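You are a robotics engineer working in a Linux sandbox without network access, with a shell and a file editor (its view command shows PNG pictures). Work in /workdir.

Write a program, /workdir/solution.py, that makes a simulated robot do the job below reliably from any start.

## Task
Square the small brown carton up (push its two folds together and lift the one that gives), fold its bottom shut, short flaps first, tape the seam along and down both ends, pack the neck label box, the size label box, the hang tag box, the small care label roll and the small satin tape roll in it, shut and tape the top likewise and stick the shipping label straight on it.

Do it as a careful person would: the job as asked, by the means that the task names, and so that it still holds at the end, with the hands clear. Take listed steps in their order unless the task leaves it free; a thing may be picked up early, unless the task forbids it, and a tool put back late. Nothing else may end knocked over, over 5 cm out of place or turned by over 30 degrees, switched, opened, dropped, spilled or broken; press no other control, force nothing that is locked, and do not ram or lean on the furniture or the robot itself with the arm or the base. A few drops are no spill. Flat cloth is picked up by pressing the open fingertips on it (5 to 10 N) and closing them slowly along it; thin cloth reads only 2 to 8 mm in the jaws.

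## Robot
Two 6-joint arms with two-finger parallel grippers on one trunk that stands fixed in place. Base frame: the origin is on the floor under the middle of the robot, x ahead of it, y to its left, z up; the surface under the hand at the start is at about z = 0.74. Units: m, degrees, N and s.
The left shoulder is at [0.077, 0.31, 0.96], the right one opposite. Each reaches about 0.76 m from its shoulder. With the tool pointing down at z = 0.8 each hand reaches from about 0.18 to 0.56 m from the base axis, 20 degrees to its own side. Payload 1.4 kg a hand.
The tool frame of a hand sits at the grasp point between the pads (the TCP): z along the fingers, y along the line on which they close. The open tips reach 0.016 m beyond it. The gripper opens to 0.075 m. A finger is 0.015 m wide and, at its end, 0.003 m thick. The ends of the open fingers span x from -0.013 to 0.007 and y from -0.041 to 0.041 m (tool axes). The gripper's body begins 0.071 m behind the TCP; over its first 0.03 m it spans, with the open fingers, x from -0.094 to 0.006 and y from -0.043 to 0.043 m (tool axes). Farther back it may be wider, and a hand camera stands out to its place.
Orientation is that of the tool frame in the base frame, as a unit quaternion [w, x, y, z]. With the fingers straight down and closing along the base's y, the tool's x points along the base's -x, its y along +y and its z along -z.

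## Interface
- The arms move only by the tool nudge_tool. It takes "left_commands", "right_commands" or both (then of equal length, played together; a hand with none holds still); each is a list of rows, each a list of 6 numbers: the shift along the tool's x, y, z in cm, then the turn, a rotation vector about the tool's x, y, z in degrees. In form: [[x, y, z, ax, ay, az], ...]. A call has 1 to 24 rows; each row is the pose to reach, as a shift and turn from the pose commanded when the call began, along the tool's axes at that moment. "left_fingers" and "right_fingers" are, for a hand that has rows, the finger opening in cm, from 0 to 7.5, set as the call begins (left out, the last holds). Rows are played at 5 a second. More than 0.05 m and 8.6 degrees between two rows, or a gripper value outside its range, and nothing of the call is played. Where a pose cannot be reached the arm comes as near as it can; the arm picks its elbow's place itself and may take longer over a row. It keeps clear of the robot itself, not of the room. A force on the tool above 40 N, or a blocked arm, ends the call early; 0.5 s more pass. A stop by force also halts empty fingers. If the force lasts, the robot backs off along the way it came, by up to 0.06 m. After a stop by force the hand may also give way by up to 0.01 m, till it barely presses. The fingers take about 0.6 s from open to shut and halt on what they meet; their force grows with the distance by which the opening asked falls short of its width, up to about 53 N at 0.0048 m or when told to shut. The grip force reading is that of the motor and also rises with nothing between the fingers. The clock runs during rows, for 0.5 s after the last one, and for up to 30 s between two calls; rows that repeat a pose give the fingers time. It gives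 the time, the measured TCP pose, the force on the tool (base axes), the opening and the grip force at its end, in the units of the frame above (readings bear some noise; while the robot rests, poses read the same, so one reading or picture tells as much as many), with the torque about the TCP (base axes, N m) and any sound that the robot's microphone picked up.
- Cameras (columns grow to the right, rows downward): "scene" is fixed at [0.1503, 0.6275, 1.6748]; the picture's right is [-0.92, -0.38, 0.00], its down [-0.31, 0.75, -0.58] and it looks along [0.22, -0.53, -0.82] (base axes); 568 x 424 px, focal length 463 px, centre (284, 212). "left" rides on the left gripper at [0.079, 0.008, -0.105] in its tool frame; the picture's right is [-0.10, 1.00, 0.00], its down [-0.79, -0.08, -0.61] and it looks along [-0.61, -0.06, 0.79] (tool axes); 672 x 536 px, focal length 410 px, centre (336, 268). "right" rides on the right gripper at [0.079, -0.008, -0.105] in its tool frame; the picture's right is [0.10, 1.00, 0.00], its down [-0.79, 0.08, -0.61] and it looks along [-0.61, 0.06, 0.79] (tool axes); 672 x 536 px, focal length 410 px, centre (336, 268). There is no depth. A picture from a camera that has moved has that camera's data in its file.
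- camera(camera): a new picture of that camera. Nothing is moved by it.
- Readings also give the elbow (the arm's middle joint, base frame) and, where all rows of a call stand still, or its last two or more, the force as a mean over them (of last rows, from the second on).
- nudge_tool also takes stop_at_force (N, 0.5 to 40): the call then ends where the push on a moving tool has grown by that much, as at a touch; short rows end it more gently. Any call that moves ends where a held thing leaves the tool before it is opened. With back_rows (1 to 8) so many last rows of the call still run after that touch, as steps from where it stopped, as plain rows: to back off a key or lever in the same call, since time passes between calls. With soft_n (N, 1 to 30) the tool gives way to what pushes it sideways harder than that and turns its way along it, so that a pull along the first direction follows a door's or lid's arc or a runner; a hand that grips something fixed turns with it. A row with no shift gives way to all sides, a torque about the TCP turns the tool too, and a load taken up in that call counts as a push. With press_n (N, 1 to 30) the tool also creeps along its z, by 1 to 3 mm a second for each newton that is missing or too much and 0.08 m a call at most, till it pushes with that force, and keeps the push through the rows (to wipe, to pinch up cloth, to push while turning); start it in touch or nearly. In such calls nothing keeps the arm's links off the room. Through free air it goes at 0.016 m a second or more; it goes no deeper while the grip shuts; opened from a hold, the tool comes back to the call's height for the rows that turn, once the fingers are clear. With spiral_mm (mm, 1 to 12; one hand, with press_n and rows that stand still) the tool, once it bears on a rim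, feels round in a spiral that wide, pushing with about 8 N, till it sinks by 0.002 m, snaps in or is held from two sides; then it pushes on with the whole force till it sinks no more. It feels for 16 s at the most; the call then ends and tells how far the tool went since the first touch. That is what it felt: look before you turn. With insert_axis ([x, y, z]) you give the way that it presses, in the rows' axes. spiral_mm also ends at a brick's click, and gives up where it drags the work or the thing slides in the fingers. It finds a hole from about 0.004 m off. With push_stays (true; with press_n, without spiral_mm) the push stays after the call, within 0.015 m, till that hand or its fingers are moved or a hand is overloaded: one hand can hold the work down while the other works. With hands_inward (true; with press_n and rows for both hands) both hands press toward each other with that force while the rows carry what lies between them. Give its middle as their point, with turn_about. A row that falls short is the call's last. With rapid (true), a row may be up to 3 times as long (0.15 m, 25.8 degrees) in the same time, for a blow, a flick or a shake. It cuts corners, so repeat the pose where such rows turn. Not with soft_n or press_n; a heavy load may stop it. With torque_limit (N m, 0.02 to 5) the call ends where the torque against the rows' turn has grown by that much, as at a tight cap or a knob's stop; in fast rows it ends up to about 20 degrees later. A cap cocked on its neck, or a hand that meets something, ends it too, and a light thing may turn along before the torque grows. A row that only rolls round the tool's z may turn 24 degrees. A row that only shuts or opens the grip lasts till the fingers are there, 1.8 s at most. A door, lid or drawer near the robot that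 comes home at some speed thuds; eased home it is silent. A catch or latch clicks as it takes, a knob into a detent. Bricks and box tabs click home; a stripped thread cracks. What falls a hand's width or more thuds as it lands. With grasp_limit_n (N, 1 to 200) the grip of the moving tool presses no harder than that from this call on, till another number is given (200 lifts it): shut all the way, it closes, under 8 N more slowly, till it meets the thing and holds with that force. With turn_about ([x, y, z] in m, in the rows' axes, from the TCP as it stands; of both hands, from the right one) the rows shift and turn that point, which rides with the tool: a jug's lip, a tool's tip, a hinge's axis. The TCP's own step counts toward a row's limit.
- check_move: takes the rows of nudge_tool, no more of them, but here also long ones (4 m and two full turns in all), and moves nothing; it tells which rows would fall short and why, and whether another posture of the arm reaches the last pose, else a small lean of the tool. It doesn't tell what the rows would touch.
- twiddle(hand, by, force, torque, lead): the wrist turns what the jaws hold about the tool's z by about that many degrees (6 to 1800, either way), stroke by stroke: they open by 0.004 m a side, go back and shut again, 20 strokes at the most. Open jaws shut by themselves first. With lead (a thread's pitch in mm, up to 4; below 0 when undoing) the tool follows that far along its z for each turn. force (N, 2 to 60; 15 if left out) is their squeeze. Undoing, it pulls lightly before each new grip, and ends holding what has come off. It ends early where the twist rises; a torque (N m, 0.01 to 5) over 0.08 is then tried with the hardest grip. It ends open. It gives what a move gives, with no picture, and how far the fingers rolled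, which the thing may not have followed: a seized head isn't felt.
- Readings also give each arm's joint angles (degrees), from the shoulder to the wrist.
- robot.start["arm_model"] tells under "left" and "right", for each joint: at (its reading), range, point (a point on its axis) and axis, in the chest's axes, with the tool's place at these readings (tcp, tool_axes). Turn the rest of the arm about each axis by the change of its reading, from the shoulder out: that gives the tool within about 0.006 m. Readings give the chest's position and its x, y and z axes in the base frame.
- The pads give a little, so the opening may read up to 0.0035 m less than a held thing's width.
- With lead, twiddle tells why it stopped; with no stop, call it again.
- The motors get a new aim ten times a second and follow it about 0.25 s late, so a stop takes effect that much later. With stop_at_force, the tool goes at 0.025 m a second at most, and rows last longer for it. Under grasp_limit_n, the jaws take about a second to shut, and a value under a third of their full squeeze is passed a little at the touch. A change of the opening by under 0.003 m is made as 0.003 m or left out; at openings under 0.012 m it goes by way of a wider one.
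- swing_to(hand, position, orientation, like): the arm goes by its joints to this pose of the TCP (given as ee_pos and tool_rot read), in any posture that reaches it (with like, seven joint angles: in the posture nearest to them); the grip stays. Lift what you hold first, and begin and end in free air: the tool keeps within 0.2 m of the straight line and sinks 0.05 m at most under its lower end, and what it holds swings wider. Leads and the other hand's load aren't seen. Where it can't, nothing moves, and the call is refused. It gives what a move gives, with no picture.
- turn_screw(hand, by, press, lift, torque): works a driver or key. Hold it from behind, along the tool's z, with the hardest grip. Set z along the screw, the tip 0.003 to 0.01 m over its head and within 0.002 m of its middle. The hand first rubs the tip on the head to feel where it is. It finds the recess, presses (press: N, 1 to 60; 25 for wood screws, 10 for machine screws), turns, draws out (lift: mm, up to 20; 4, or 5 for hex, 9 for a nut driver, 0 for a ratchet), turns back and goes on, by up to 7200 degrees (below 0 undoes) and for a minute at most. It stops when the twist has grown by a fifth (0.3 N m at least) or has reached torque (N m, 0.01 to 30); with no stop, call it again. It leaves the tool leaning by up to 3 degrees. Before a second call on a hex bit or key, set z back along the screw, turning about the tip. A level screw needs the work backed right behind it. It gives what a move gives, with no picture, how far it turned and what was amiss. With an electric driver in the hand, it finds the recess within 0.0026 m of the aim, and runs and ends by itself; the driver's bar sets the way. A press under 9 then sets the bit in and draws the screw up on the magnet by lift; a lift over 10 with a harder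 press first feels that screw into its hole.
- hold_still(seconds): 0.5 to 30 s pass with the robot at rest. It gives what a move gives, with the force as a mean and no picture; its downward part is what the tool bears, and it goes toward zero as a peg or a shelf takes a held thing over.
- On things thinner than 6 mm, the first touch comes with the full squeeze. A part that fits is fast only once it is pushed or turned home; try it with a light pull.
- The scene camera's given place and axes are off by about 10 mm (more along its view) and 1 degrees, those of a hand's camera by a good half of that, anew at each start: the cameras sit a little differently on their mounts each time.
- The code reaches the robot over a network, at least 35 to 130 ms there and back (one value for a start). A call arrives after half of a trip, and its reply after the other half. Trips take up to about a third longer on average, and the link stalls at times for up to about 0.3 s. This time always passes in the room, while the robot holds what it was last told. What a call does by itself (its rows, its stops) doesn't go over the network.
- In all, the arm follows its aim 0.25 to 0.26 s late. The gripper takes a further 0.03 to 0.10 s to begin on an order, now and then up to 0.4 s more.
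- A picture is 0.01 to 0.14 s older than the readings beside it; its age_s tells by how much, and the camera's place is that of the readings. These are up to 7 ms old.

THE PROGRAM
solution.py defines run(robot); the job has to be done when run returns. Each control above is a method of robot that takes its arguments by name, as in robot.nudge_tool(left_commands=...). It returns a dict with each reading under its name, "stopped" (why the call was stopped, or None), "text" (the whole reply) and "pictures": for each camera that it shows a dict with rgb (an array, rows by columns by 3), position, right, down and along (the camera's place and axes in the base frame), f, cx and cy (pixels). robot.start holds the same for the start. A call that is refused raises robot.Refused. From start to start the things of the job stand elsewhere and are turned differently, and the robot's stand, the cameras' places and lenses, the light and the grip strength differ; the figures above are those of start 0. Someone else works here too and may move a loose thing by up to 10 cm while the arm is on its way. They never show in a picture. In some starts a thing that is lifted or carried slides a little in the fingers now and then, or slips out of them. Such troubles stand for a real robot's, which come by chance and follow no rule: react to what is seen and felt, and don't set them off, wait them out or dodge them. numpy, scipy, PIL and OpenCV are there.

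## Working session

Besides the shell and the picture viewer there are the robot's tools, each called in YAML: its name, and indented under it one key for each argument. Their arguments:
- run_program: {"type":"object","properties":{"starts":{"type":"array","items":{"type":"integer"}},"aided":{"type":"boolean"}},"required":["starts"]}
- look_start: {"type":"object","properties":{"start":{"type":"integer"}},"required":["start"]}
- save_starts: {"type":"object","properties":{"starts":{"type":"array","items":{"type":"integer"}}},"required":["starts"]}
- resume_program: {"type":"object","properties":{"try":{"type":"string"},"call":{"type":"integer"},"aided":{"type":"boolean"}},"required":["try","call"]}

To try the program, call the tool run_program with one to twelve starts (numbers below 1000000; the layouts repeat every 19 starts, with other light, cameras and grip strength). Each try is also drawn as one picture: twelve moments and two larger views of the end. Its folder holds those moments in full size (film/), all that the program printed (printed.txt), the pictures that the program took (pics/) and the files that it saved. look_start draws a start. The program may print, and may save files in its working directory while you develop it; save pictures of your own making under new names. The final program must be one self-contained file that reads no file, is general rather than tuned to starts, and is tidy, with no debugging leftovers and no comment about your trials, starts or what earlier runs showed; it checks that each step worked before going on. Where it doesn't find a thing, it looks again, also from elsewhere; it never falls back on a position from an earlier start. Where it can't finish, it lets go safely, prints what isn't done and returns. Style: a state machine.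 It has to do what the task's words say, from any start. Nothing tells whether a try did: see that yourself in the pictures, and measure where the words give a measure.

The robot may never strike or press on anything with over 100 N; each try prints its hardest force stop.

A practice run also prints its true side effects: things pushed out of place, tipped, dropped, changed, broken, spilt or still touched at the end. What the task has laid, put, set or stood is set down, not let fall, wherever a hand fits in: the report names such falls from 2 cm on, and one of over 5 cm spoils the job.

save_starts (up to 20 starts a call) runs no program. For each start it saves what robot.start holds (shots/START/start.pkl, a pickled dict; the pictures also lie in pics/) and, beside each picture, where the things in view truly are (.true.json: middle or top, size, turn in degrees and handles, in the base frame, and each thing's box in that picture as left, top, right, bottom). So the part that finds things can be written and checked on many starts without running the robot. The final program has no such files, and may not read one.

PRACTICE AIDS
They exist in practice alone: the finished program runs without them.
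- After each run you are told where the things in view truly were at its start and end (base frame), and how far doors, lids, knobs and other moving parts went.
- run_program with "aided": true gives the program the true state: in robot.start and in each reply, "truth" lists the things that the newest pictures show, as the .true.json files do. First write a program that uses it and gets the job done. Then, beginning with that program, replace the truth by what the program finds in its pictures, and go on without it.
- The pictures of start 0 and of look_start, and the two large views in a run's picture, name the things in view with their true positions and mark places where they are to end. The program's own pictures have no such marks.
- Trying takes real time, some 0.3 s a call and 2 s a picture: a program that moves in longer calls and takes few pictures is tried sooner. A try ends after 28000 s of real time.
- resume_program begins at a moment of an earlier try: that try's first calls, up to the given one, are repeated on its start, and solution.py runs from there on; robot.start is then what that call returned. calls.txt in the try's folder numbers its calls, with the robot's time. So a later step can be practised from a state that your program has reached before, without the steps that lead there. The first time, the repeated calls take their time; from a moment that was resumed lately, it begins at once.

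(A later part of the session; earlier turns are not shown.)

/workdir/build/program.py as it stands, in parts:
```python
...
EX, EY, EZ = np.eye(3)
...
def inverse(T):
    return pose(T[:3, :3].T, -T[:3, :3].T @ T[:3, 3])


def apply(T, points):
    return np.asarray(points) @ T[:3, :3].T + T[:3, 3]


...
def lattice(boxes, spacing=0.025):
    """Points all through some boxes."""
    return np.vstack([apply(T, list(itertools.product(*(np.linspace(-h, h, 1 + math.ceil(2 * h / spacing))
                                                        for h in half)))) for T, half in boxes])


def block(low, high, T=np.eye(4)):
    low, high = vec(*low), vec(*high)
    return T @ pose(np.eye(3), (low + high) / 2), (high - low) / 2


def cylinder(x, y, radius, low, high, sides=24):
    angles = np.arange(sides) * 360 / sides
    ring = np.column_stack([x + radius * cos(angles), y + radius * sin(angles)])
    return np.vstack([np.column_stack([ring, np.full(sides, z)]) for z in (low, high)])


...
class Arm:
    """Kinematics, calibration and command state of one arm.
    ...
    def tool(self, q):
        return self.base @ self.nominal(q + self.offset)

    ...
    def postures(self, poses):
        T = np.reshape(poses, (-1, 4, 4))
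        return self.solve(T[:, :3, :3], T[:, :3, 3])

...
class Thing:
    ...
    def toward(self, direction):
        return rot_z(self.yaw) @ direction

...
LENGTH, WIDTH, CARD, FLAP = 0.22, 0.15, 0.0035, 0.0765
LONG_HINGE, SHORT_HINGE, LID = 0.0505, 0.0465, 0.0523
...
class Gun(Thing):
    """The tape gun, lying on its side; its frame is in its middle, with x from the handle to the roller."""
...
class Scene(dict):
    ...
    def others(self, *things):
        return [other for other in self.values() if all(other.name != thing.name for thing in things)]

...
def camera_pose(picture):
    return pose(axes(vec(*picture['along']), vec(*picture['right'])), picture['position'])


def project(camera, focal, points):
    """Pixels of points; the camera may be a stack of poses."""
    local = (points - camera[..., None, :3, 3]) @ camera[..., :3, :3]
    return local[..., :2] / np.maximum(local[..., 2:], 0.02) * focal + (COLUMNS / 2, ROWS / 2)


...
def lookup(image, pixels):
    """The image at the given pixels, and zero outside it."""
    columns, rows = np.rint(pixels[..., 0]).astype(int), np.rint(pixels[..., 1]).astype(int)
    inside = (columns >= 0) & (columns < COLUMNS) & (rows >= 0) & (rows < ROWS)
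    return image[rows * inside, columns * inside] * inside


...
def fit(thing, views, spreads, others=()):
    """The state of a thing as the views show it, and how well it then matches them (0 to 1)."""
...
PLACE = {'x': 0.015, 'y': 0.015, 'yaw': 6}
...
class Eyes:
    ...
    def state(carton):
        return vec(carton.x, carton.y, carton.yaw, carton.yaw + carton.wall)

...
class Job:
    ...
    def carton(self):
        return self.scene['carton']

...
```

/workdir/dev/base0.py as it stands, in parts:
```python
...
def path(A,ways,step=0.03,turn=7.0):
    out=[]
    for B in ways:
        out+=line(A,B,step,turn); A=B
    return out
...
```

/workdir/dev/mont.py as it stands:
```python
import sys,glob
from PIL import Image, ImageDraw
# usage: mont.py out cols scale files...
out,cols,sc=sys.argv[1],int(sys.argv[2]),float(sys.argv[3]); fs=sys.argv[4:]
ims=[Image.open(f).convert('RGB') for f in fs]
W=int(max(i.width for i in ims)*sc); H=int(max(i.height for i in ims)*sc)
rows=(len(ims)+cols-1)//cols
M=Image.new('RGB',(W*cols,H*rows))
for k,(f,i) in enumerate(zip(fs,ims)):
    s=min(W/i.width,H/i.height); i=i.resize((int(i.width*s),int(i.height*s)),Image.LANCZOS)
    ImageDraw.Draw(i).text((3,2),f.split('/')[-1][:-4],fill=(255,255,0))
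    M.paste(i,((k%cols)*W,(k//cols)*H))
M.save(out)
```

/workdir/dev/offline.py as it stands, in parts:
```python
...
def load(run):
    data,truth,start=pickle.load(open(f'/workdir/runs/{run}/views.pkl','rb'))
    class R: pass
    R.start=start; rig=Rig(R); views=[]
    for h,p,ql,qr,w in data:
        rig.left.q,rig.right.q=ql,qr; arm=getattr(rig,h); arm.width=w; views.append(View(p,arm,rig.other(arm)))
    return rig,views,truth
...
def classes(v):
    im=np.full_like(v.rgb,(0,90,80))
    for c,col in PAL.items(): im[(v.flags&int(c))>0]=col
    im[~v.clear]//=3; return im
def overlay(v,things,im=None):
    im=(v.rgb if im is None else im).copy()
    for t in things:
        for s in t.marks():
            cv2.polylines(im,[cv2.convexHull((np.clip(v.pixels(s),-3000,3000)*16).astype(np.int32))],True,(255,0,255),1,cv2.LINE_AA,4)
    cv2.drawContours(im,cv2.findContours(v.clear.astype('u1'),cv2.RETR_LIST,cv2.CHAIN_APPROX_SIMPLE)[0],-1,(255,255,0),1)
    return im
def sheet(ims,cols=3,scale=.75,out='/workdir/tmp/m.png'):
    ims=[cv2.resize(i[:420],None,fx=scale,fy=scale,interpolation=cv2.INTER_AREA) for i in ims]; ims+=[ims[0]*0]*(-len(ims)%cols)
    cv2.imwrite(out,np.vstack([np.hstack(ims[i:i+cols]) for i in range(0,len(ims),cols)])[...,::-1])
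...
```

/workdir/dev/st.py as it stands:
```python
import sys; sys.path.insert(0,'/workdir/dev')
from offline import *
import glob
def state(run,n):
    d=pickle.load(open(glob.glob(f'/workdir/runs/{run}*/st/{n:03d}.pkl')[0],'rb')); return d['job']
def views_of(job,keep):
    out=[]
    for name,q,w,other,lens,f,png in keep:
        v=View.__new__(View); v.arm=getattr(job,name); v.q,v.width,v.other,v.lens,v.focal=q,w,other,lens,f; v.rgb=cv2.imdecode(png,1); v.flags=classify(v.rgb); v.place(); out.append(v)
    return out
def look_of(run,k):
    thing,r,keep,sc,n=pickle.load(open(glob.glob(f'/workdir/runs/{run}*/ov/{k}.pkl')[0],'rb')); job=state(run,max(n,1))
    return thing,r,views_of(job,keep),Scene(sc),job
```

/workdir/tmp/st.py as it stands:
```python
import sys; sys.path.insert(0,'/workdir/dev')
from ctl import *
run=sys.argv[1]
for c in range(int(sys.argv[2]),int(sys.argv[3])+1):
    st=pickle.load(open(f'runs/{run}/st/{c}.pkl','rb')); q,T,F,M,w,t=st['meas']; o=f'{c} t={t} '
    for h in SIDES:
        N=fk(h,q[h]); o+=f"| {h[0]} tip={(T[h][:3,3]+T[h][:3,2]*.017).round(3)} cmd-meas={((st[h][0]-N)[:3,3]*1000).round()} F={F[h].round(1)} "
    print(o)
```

View /workdir/tmp/m.png

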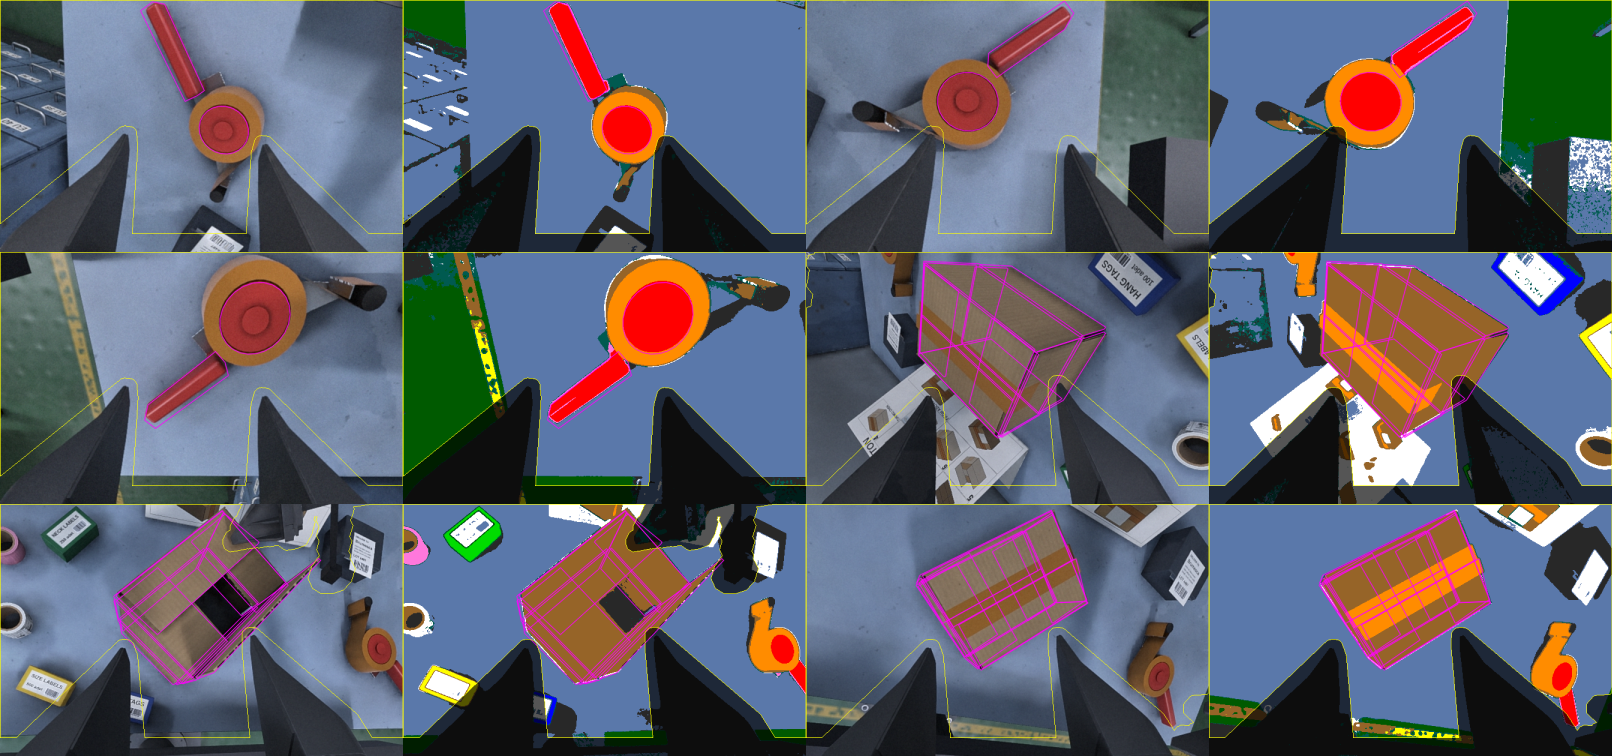

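```bash
cd /workdir; cat > tmp/t6.py <<'E'
import sys; sys.path.insert(0,'/workdir/dev')
from st import *
import program as P
data=[look_of('069',k) for k in (3,16,20)]
for (x0,x1,w,h,cw,ch) in [(-.1535,-.023,.0105,.018,0,0),(-.1535,-.023,.0105,.018,.005,.005),(-.1535,-.023,.0105,.018,.007,.007),(-.1535,-.023,.011,.018,.007,.007),(-.1535,-.023,.0105,.016,.005,.005),(-.1535,-.023,.011,.015,.005,.005),(-.1535,-.023,.011,.014,.0,.0),(-.1535,-.023,.011,.012,.0,.0),(-.1535,-.018,.011,.016,.006,.006),(-.1535,-.023,.011,.018,.009,.009),(-.151,-.023,.011,.017,.007,.007)]:
    def marks(self):
        pts=[(x,-.019+sy*y,sz*z) for x in (x0,x1) for sy in (1,-1) for sz in (1,-1) for y,z in ((w,h-ch),(w-cw,h))]
        return [apply(self.frame,np.array(pts)),apply(self.frame, cylinder(0.038, 0.008, 0.037, 0.025, 0.025))]
    P.Gun.marks=marks
    print((x0,x1,w,h,cw,ch),*[(lambda r:f'{r[1]:.2f} {r[0].place*(1000,1000,1)}')(fit(t,v,PLACE,sc.others(t))) for t,r,v,sc,job in data])
E
python tmp/t6.py
cat > tmp/t7.py <<'E'
import sys,json; sys.path.insert(0,'/workdir/dev')
from st import *
for n,pics in ((22,(('298_left',1,0),('300_left',1,1),('302_right',-1,0),('306_right',-1,1))),(42,(('500_left',1,0),('502_left',1,1),('504_right',-1,0),('506_right',-1,1)))):
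    job=state('069',n); carton=job.carton
    for f,side,tail in pics:
        p=json.load(open(f'runs/069_start11/pics/{f}.json')); rgb=cv2.imread(f'runs/069_start11/pics/{f}.png')[...,::-1]
        arm=job.left if side>0 else job.right
        T=camera_pose(p)@inverse(arm.lens); q=None
        a0=Arm(arm.name); q=a0.postures(T)[0][0]; cam=arm.tool(q)@arm.lens@arm.mount
        end=side*(LENGTH/2+CARD)
        pts=lattice([block((-0.012, end, LID - 0.028), (0.012, end, LID - 0.006), carton.frame)], 0.008) if tail else lattice([block((-0.012, min(0, end), LID), (0.012, max(0, end), LID), carton.frame)], 0.008)
        aside=carton.toward(EX*.048); L=np.log(cv2.blur(rgb,(3,3))+8.0)
        red=L[...,0]-L[...,1]; blue=L[...,2]
        px=project(cam,410.2,pts); ref=project(cam,410.2,np.vstack([pts+aside,pts-aside]))
        print(f,np.percentile(lookup(red,px)-np.median(lookup(red,ref)),(5,25,50,75,95)),np.percentile(lookup(blue,px)-np.median(lookup(blue,ref)),(5,25,50,75,95)),np.percentile(lookup(red,ref),(5,25,50,75,95)))
E
python tmp/t7.py
```

```text
(-0.1535, -0.023, 0.0105, 0.018, 0, 0) 0.63 [ 351.89 -500.     42.28] 0.62 [ 349.01 -500.86   42.57] 0.70 [ 351.11 -501.28   42.82]
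(-0.1535, -0.023, 0.0105, 0.018, 0.005, 0.005) 0.83 [ 351.27 -499.72   41.47] 0.80 [ 348.58 -500.43   41.88] 0.88 [ 350.62 -501.44   42.07]
(-0.1535, -0.023, 0.0105, 0.018, 0.007, 0.007) 0.85 [ 350.97 -499.88   41.52] 0.81 [ 349.55 -501.23   41.87] 0.89 [ 350.73 -501.31   42.13]
(-0.1535, -0.023, 0.011, 0.018, 0.007, 0.007) 0.83 [ 351.03 -499.82   41.47] 0.80 [ 348.93 -500.78   41.89] 0.88 [ 350.65 -501.08   42.04]
(-0.1535, -0.023, 0.0105, 0.016, 0.005, 0.005) 0.85 [ 350.98 -499.86   41.53] 0.82 [ 349.55 -501.22   41.87] 0.91 [ 350.64 -501.4    42.18]
(-0.1535, -0.023, 0.011, 0.015, 0.005, 0.005) 0.84 [ 351.11 -499.77   41.52] 0.81 [ 349.37 -501.2    41.88] 0.89 [ 350.63 -501.23   42.11]
(-0.1535, -0.023, 0.011, 0.014, 0.0, 0.0) 0.85 [ 351.68 -499.59   41.47] 0.78 [ 348.17 -500.25   41.65] 0.87 [ 350.71 -501.69   41.99]
(-0.1535, -0.023, 0.011, 0.012, 0.0, 0.0) 0.87 [ 351.84 -499.66   41.51] 0.83 [ 348.41 -500.45   41.9 ] 0.89 [ 350.62 -501.31   42.06]
(-0.1535, -0.018, 0.011, 0.016, 0.006, 0.006) 0.81 [ 350.86 -499.88   41.45] 0.79 [ 349.4  -501.18   41.88] 0.87 [ 350.76 -501.6    42.19]
(-0.1535, -0.023, 0.011, 0.018, 0.009, 0.009) 0.81 [ 351.16 -499.84   41.76] 0.83 [ 349.41 -501.29   42.  ] 0.80 [ 350.79 -501.56   42.53]
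(-0.151, -0.023, 0.011, 0.017, 0.007, 0.007) 0.90 [ 350.88 -499.9    41.49] 0.88 [ 349.32 -501.32   41.9 ] 0.91 [ 350.64 -501.16   42.2 ]
298_left [0.2  0.22 0.22 0.23 0.23] [-0.73 -0.67 -0.64 -0.62 -0.58] [0.12 0.13 0.14 0.14 0.15]
300_left [0.22 0.22 0.23 0.23 0.24] [-0.62 -0.6  -0.59 -0.56 -0.54] [0.12 0.13 0.14 0.14 0.15]
302_right [0.19 0.2  0.21 0.22 0.23] [-0.65 -0.62 -0.58 -0.54 -0.49] [0.13 0.16 0.16 0.17 0.18]
306_right [-0.03 -0.01 -0.    0.01  0.07] [-0.12 -0.02  0.01  0.02  0.07] [0.15 0.16 0.18 0.19 0.2 ]
500_left [0.21 0.22 0.22 0.23 0.23] [-0.68 -0.62 -0.59 -0.57 -0.53] [-0.04  0.13  0.14  0.14  0.15]
502_left [0.17 0.18 0.18 0.19 0.2 ] [-0.5  -0.46 -0.43 -0.41 -0.38] [0.11 0.12 0.13 0.13 0.14]
504_right [0.19 0.21 0.21 0.22 0.23] [-0.67 -0.62 -0.58 -0.55 -0.49] [0.02 0.16 0.16 0.17 0.18]
506_right [0.14 0.15 0.16 0.17 0.17] [-0.24 -0.21 -0.18 -0.15  0.18] [0.13 0.15 0.16 0.17 0.19]
```

```bash
cd /workdir/runs/069_start11/pics; python /workdir/dev/mont.py /workdir/tmp/m.png 3 0.7 341_left.png 367_left.png 383_left.png 396_left.png 408_left.png 410_left.png
```

```text
(no output)
```

View /workdir/tmp/m.png

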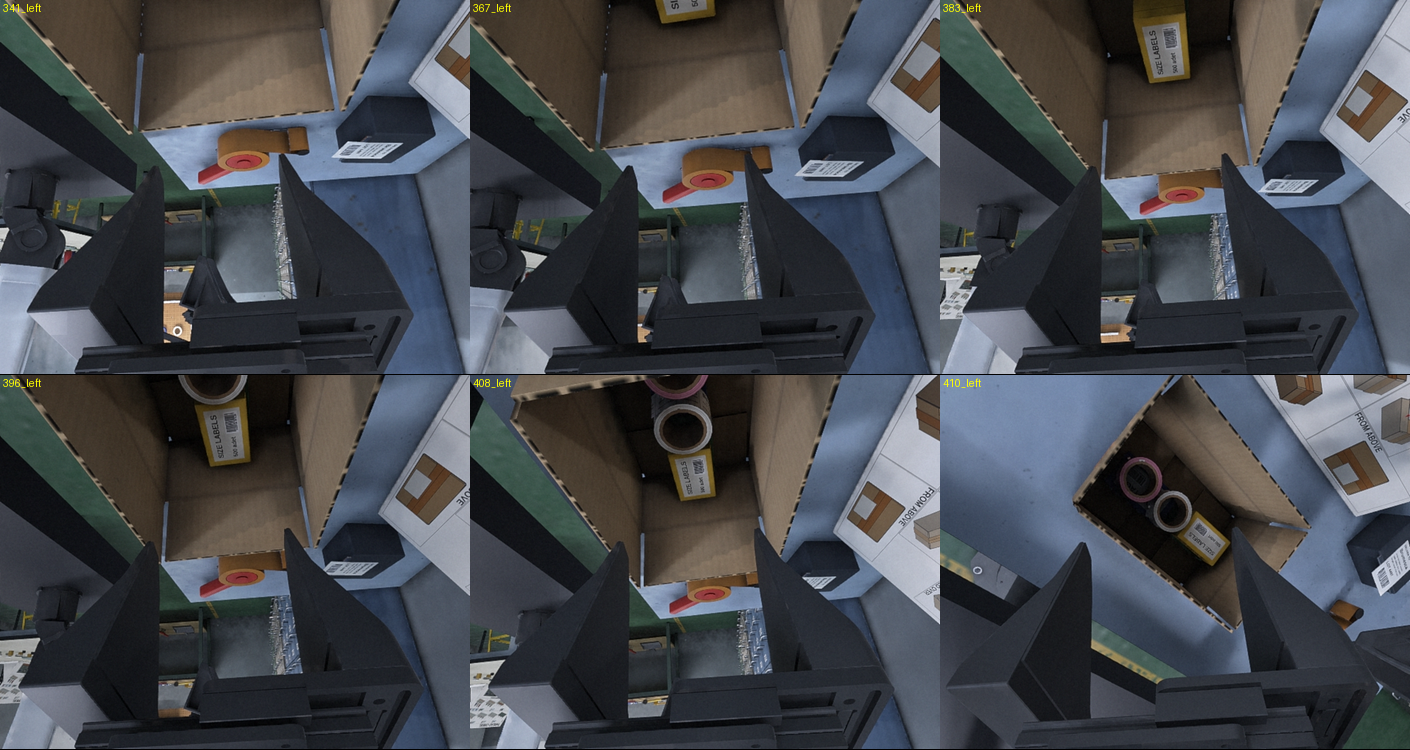

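```bash
cd /workdir; for k in 7 0; do echo == $k; grep -E 'STATE|PRINT|fit|find' runs/063_start$k/log.txt | cut -c1-150 | awk '/drag_blank/{exit} {print}' | tail -22; done
```

```text
== 7
 48    78     find q0.89 care label roll (406,272) 0.0 | err (-2,-2) z756 87 tilt 0 [ov8]
 48    78 STATE 1 clear_space
 50    84     fit q0.90 neck label box (313,184) -18.6 | err (-2,0) z757 0 tilt 0 [ov9]
 59    98     fit q0.92 neck label box (297,219) -78.3 | err (-1,-1) z757 -0 tilt 0 [ov10]
 59    98 STATE 2 clear_space
 61   102     fit q0.51 hang tag box (583,-4) -92.5 | err (-8,13) z758 3 tilt 0 [ov11]
 61   102     find q0.51 hang tag box (588,-5) -92.7 | err (-13,14) z758 3 tilt 0 [ov12]
 63   105     fit q0.91 hang tag box (578,7) -90.1 | err (-3,1) z758 1 tilt 0 [ov13]
 63   105 PRINT clear_space: the hang tag box is not where it was
 66   109 STATE 3 clear_space
 70   114     fit q0.89 hang tag box (582,8) -89.8 | err (-7,0) z758 0 tilt 0 [ov14]
 79   127     fit q0.89 hang tag box (576,183) -73.2 | err (-3,-2) z758 1 tilt 0 [ov15]
 79   127 STATE 4 clear_space
 83   131     fit q0.92 hang tag box (577,179) -72.7 | err (-3,1) z758 0 tilt 0 [ov16]
 92   143     fit q0.91 hang tag box (577,182) -72.7 | err (-5,-1) z758 0 tilt 0 [ov17]
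 92   143 STATE 5 clear_space
 94   144     fit q0.92 hang tag box (577,182) -72.6 | err (-5,-1) z758 0 tilt 0 [ov18]
103   157     fit q0.91 hang tag box (578,180) -72.9 | err (-5,-0) z758 0 tilt 0 [ov19]
103   157 STATE 6 clear_space
107   161     fit q0.87 care label roll (406,274) -4.7 | err (-2,-5) z756 -89 tilt 0 [ov20]
116   173     fit q0.86 care label roll (399,323) 3.4 | err (-2,-4) z756 -90 tilt 0 [ov21]
116   173 STATE 7 clear_space
== 0
 48    75     find q0.93 board (745,-82) -0.0 |  [ov0]
 48    75     find q0.77 tape gun (551,-570) -13.9 |  [ov1]
 48    75     find q0.91 shipping label (735,-394) 13.0 | err (-0,-1) z815 0 tilt 0 [ov2]
 48    75     find q0.90 neck label box (597,-93) 15.2 | err (0,-3) z757 0 tilt 0 [ov3]
 48    75     find q0.89 size label box (463,234) -0.7 | err (1,-2) z755 -0 tilt 0 [ov4]
 48    75     find q0.88 hang tag box (549,69) -6.1 | err (-0,-2) z758 -1 tilt 0 [ov5]
 48    75     find q0.84 satin tape roll (618,159) 0.0 | err (-0,-2) z756 -75 tilt 0 [ov6]
 48    75     find q0.88 care label roll (394,108) 0.0 | err (-0,0) z756 32 tilt 0 [ov7]
 48    75 STATE 1 clear_space
 50    88     fit q0.87 neck label box (600,-96) 14.7 | err (-3,0) z757 1 tilt 0 [ov8]
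 61   104     fit q0.80 neck label box (672,242) -19.3 | err (-8,3) z757 -1 tilt 0 [ov9]
 61   104 PRINT clear_space: the neck label box is not where it was
 64   108 STATE 2 clear_space
 68   112     fit q0.92 size label box (465,231) -0.9 | err (-1,0) z755 0 tilt 0 [ov10]
 77   124     fit q0.91 size label box (459,321) 3.4 | err (-1,-1) z755 -0 tilt 0 [ov11]
 77   124 STATE 3 clear_space
 79   128     fit q0.93 hang tag box (551,67) -6.8 | err (-2,-0) z758 0 tilt 0 [ov12]
 88   143     fit q0.91 hang tag box (574,340) -54.8 | err (-2,-1) z758 0 tilt 0 [ov13]
 88   143 STATE 4 clear_space
 92   148     fit q0.86 care label roll (393,107) -29.9 | err (0,1) z756 62 tilt 0 [ov14]
101   162     fit q0.87 care label roll (623,43) -24.9 | err (-2,-0) z756 62 tilt 0 [ov15]
101   162 STATE 5 clear_space
```

```bash
cd /workdir; sed -n 200,260p src/j_layout.py; sed -n '/^ 50 /,/^ 61 /p' runs/063_start0/log.txt | cut -c1-170; cat src/a_geometry.py | sed -n 1,40p; grep -n "^def \|^class " src/a_geometry.py
```

```text
                if self.in_the_way(good) or self.fetching(good, self.later(good))[0] == self.STRANDED]

    def takings(self, good):
        """Some ways to take a good now, with either hand."""
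        boxes, end = self.scene.boxes(good), good.size[0] / 2 - 0.014
        odd = {} if good.round else {'offsets': (0.0, -end, end), 'skews': (0, -15, 15, -25, 25)}
        ways = [grasp for arm in self.arms for grasp in itertools.islice(grasps(arm, good, boxes, **odd), 6)]
        return sorted(ways, key=lambda grasp: abs(grasp.skew) / 10 + bool(grasp.offset))

    def places(self, good):
        """Free places on the table for a good, turned in various ways."""
        left, boxes = self.arms[0], self.scene.boxes(good)
        points = lattice(TRUNK[:1] + boxes)
        taken = KDTree(points[points[:, 2] < TABLE + 0.2, :2])
        spots = np.array(list(itertools.product(np.arange(0.2, 0.74, 0.02), np.arange(-0.4, 0.6, 0.02))))
        spots = spots[(self.table.margin(spots) > 0.03) & (taken.query(spots)[0] > 0.045)]
        for spot, turn in itertools.product(spots, (0,) if good.round else (0, -30, 30, -60, 60)):
            place = good.placed((*spot, left.bearing(spot) + turn))
            outline = place.solids()[0] if good.round else lattice(place.boxes(), 0.05)
            if taken.query(outline[:, :2])[0].min() > 0.026 and self.table.margin(outline).min() > 0.01:
                yield place

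    def relocation(self, good):
        """A grasp and a better place for a good, or None."""
        def badness(place):
            if self.in_the_way(place):
                return 9
            hindering = any(lane.query(lattice(place.boxes())[:, :2])[0].min() < 0.015 for lane in lanes)
            return (0, 1, 2, 8)[self.fetching(place, later)[0]] + 1.5 * hindering

        def carrying(place):
            for grasp, turn in itertools.product(takings, (0, -40, 40) if good.round else (0, 180)):
                bearing = grasp.arm.bearing(place.place)
                there = replace(place, yaw=bearing + turn + (0 if good.round else wrap(place.yaw - bearing, 180)))
                if grasp.reach(there).ease(now) > 0.8:
                    return grasp, there
            return None

        def merit(place):
            value = badness(place)
            return 1.0 - value if value < present and carrying(place) else -99.0

        def cost(place):
            return math.dist(place.place[:2], good.place[:2]) + 2 * max(0, 0.08 - self.table.margin(place.place))

        earlier = itertools.takewhile(lambda other: other.name != good.name, self.waiting)
        fetchings = [self.fetching(other, self.later(other))[1] for other in earlier if not self.in_the_way(other)]
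        lanes = [low(grasp.reach().points()) for grasp in fetchings if grasp]
        now, later, takings = self.scene.boxes(good), self.later(good), self.takings(good)
        present, places = badness(good), list(self.places(good))
        place, value = easiest(places, merit, cost) if takings and places else (None, -99)
        return carrying(place) if value > -90 else None
 50    88     fit q0.87 neck label box (600,-96) 14.7 | err (-3,0) z757 1 tilt 0 [ov8]
 51    90   clear_space/relocate/pick/take:[2127] L lag(-8,-3,-5) F[-1, 0, 3] w74.9 | err (0,0,0) 0 tilt 0 W2 f0 l0
 52    93   clear_space/relocate/pick/take:[2127] L lag(-7,-4,-6) F[-5, 4, 5] w53.9 | err (0,0,0) 0 tilt 0 W2 f0 l0
 53    94   clear_space/relocate/pick/take:[2127] L lag(-4,-1,-9) F[-1, 1, -4] w53.6 | err (0,0,0) 0 tilt 0 W2 l0 f0
 54    98   clear_space/relocate/put/travel:[2127] L lag(-6,3,-9) | err (0,0,0) 0 tilt 0 b0 W2
 55    99   clear_space/relocate/put:[2127] L lag(-6,1,-5) F[2, 0, 3] w53.6 | err (0,0,0) 0 tilt 0 b0 W2
 56   100   clear_space/relocate/put/release:[2127] L lag(-4,1,-4) F[0, 0, 3] w53.6 | err (0,0,0) 0 tilt 0 b0 W2
 57   102   clear_space/relocate/put/release:[2127] L lag(-3,1,-4) F[2, 0, 2] w74.5 | err (0,0,0) 0 tilt 0 b0 W2
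 58   103   clear_space/relocate/put/lift:[2127] L lag(1,1,-1) F[-2, -2, -4] w74.5 | err (0,0,0) 0 tilt 0 b0 W2
 61   104     fit q0.80 neck label box (672,242) -19.3 | err (-8,3) z757 -1 tilt 0 [ov9]
"""Erects, tapes, packs and labels a small carton with two light arms.

The program is a state machine (class Job). Every state looks at the work with a hand camera, acts, and
checks the outcome before it names the next state. Lengths are metres, angles degrees, forces newtons.
All places are in a world frame in which the table top is level at TABLE; both arms are calibrated
into that frame at the start, against the flat carton.
"""
import collections
import contextlib
import enum
import functools
import itertools
import math
from dataclasses import dataclass, replace

import cv2
import numpy as np
from scipy.optimize import least_squares, minimize
from scipy.spatial import KDTree
from scipy.spatial.transform import Rotation

TABLE = 0.74
EX, EY, EZ = np.eye(3)
ZERO = np.zeros(3)
rad, deg = np.radians, np.degrees


class Setback(Exception):
    """A step could not be done or did not work."""


# ---------------------------------------------------------------------------------------------- geometry

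def vec(*values):
    return np.array(values, float)


def unit(v):
    return np.asarray(v, float) / np.linalg.norm(v, axis=-1, keepdims=True)

28:class Setback(Exception):
34:def vec(*values):
38:def unit(v):
42:def sin(angle):
46:def cos(angle):
50:def azimuth(v):
54:def wrap(angle, period=360):
58:def turned(rotvec):
63:def rot(axis, angle):
67:def rot_z(angle):
72:def rotvec(R):
76:def axes(z, x):
83:def pose(R, p):
89:def inverse(T):
93:def apply(T, points):
97:def shifted(T, d):
101:def raised(T, height):
105:def apart(A, B):
110:def blend(A, B, t):
114:def line(A, B, step=0.02, turn=6.5):
119:def steps(start, end, step):
125:def down(yaw=0.0, pitch=0.0, lean=0.0):
133:def tip_at(R, point):
142:def corners(box):
147:def lattice(boxes, spacing=0.025):
153:def block(low, high, T=np.eye(4)):
158:def cylinder(x, y, radius, low, high, sides=24):
```

```bash
cd /workdir; cat > tmp/t6.py <<'E'
import sys; sys.path.insert(0,'/workdir/dev')
from st import *
ims=[]
for k in (11,14):
    thing,r,views,sc,job=look_of('063_start7',k); v=views[0]; print(thing.place)
    ims+=[overlay(v,[r[0]]),overlay(v,[thing],classes(v))]
sheet(ims,2,.9)
E
python tmp/t6.py
```

```text
[  0.58   0.01 -90.13]
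[  0.58   0.01 -90.05]
```

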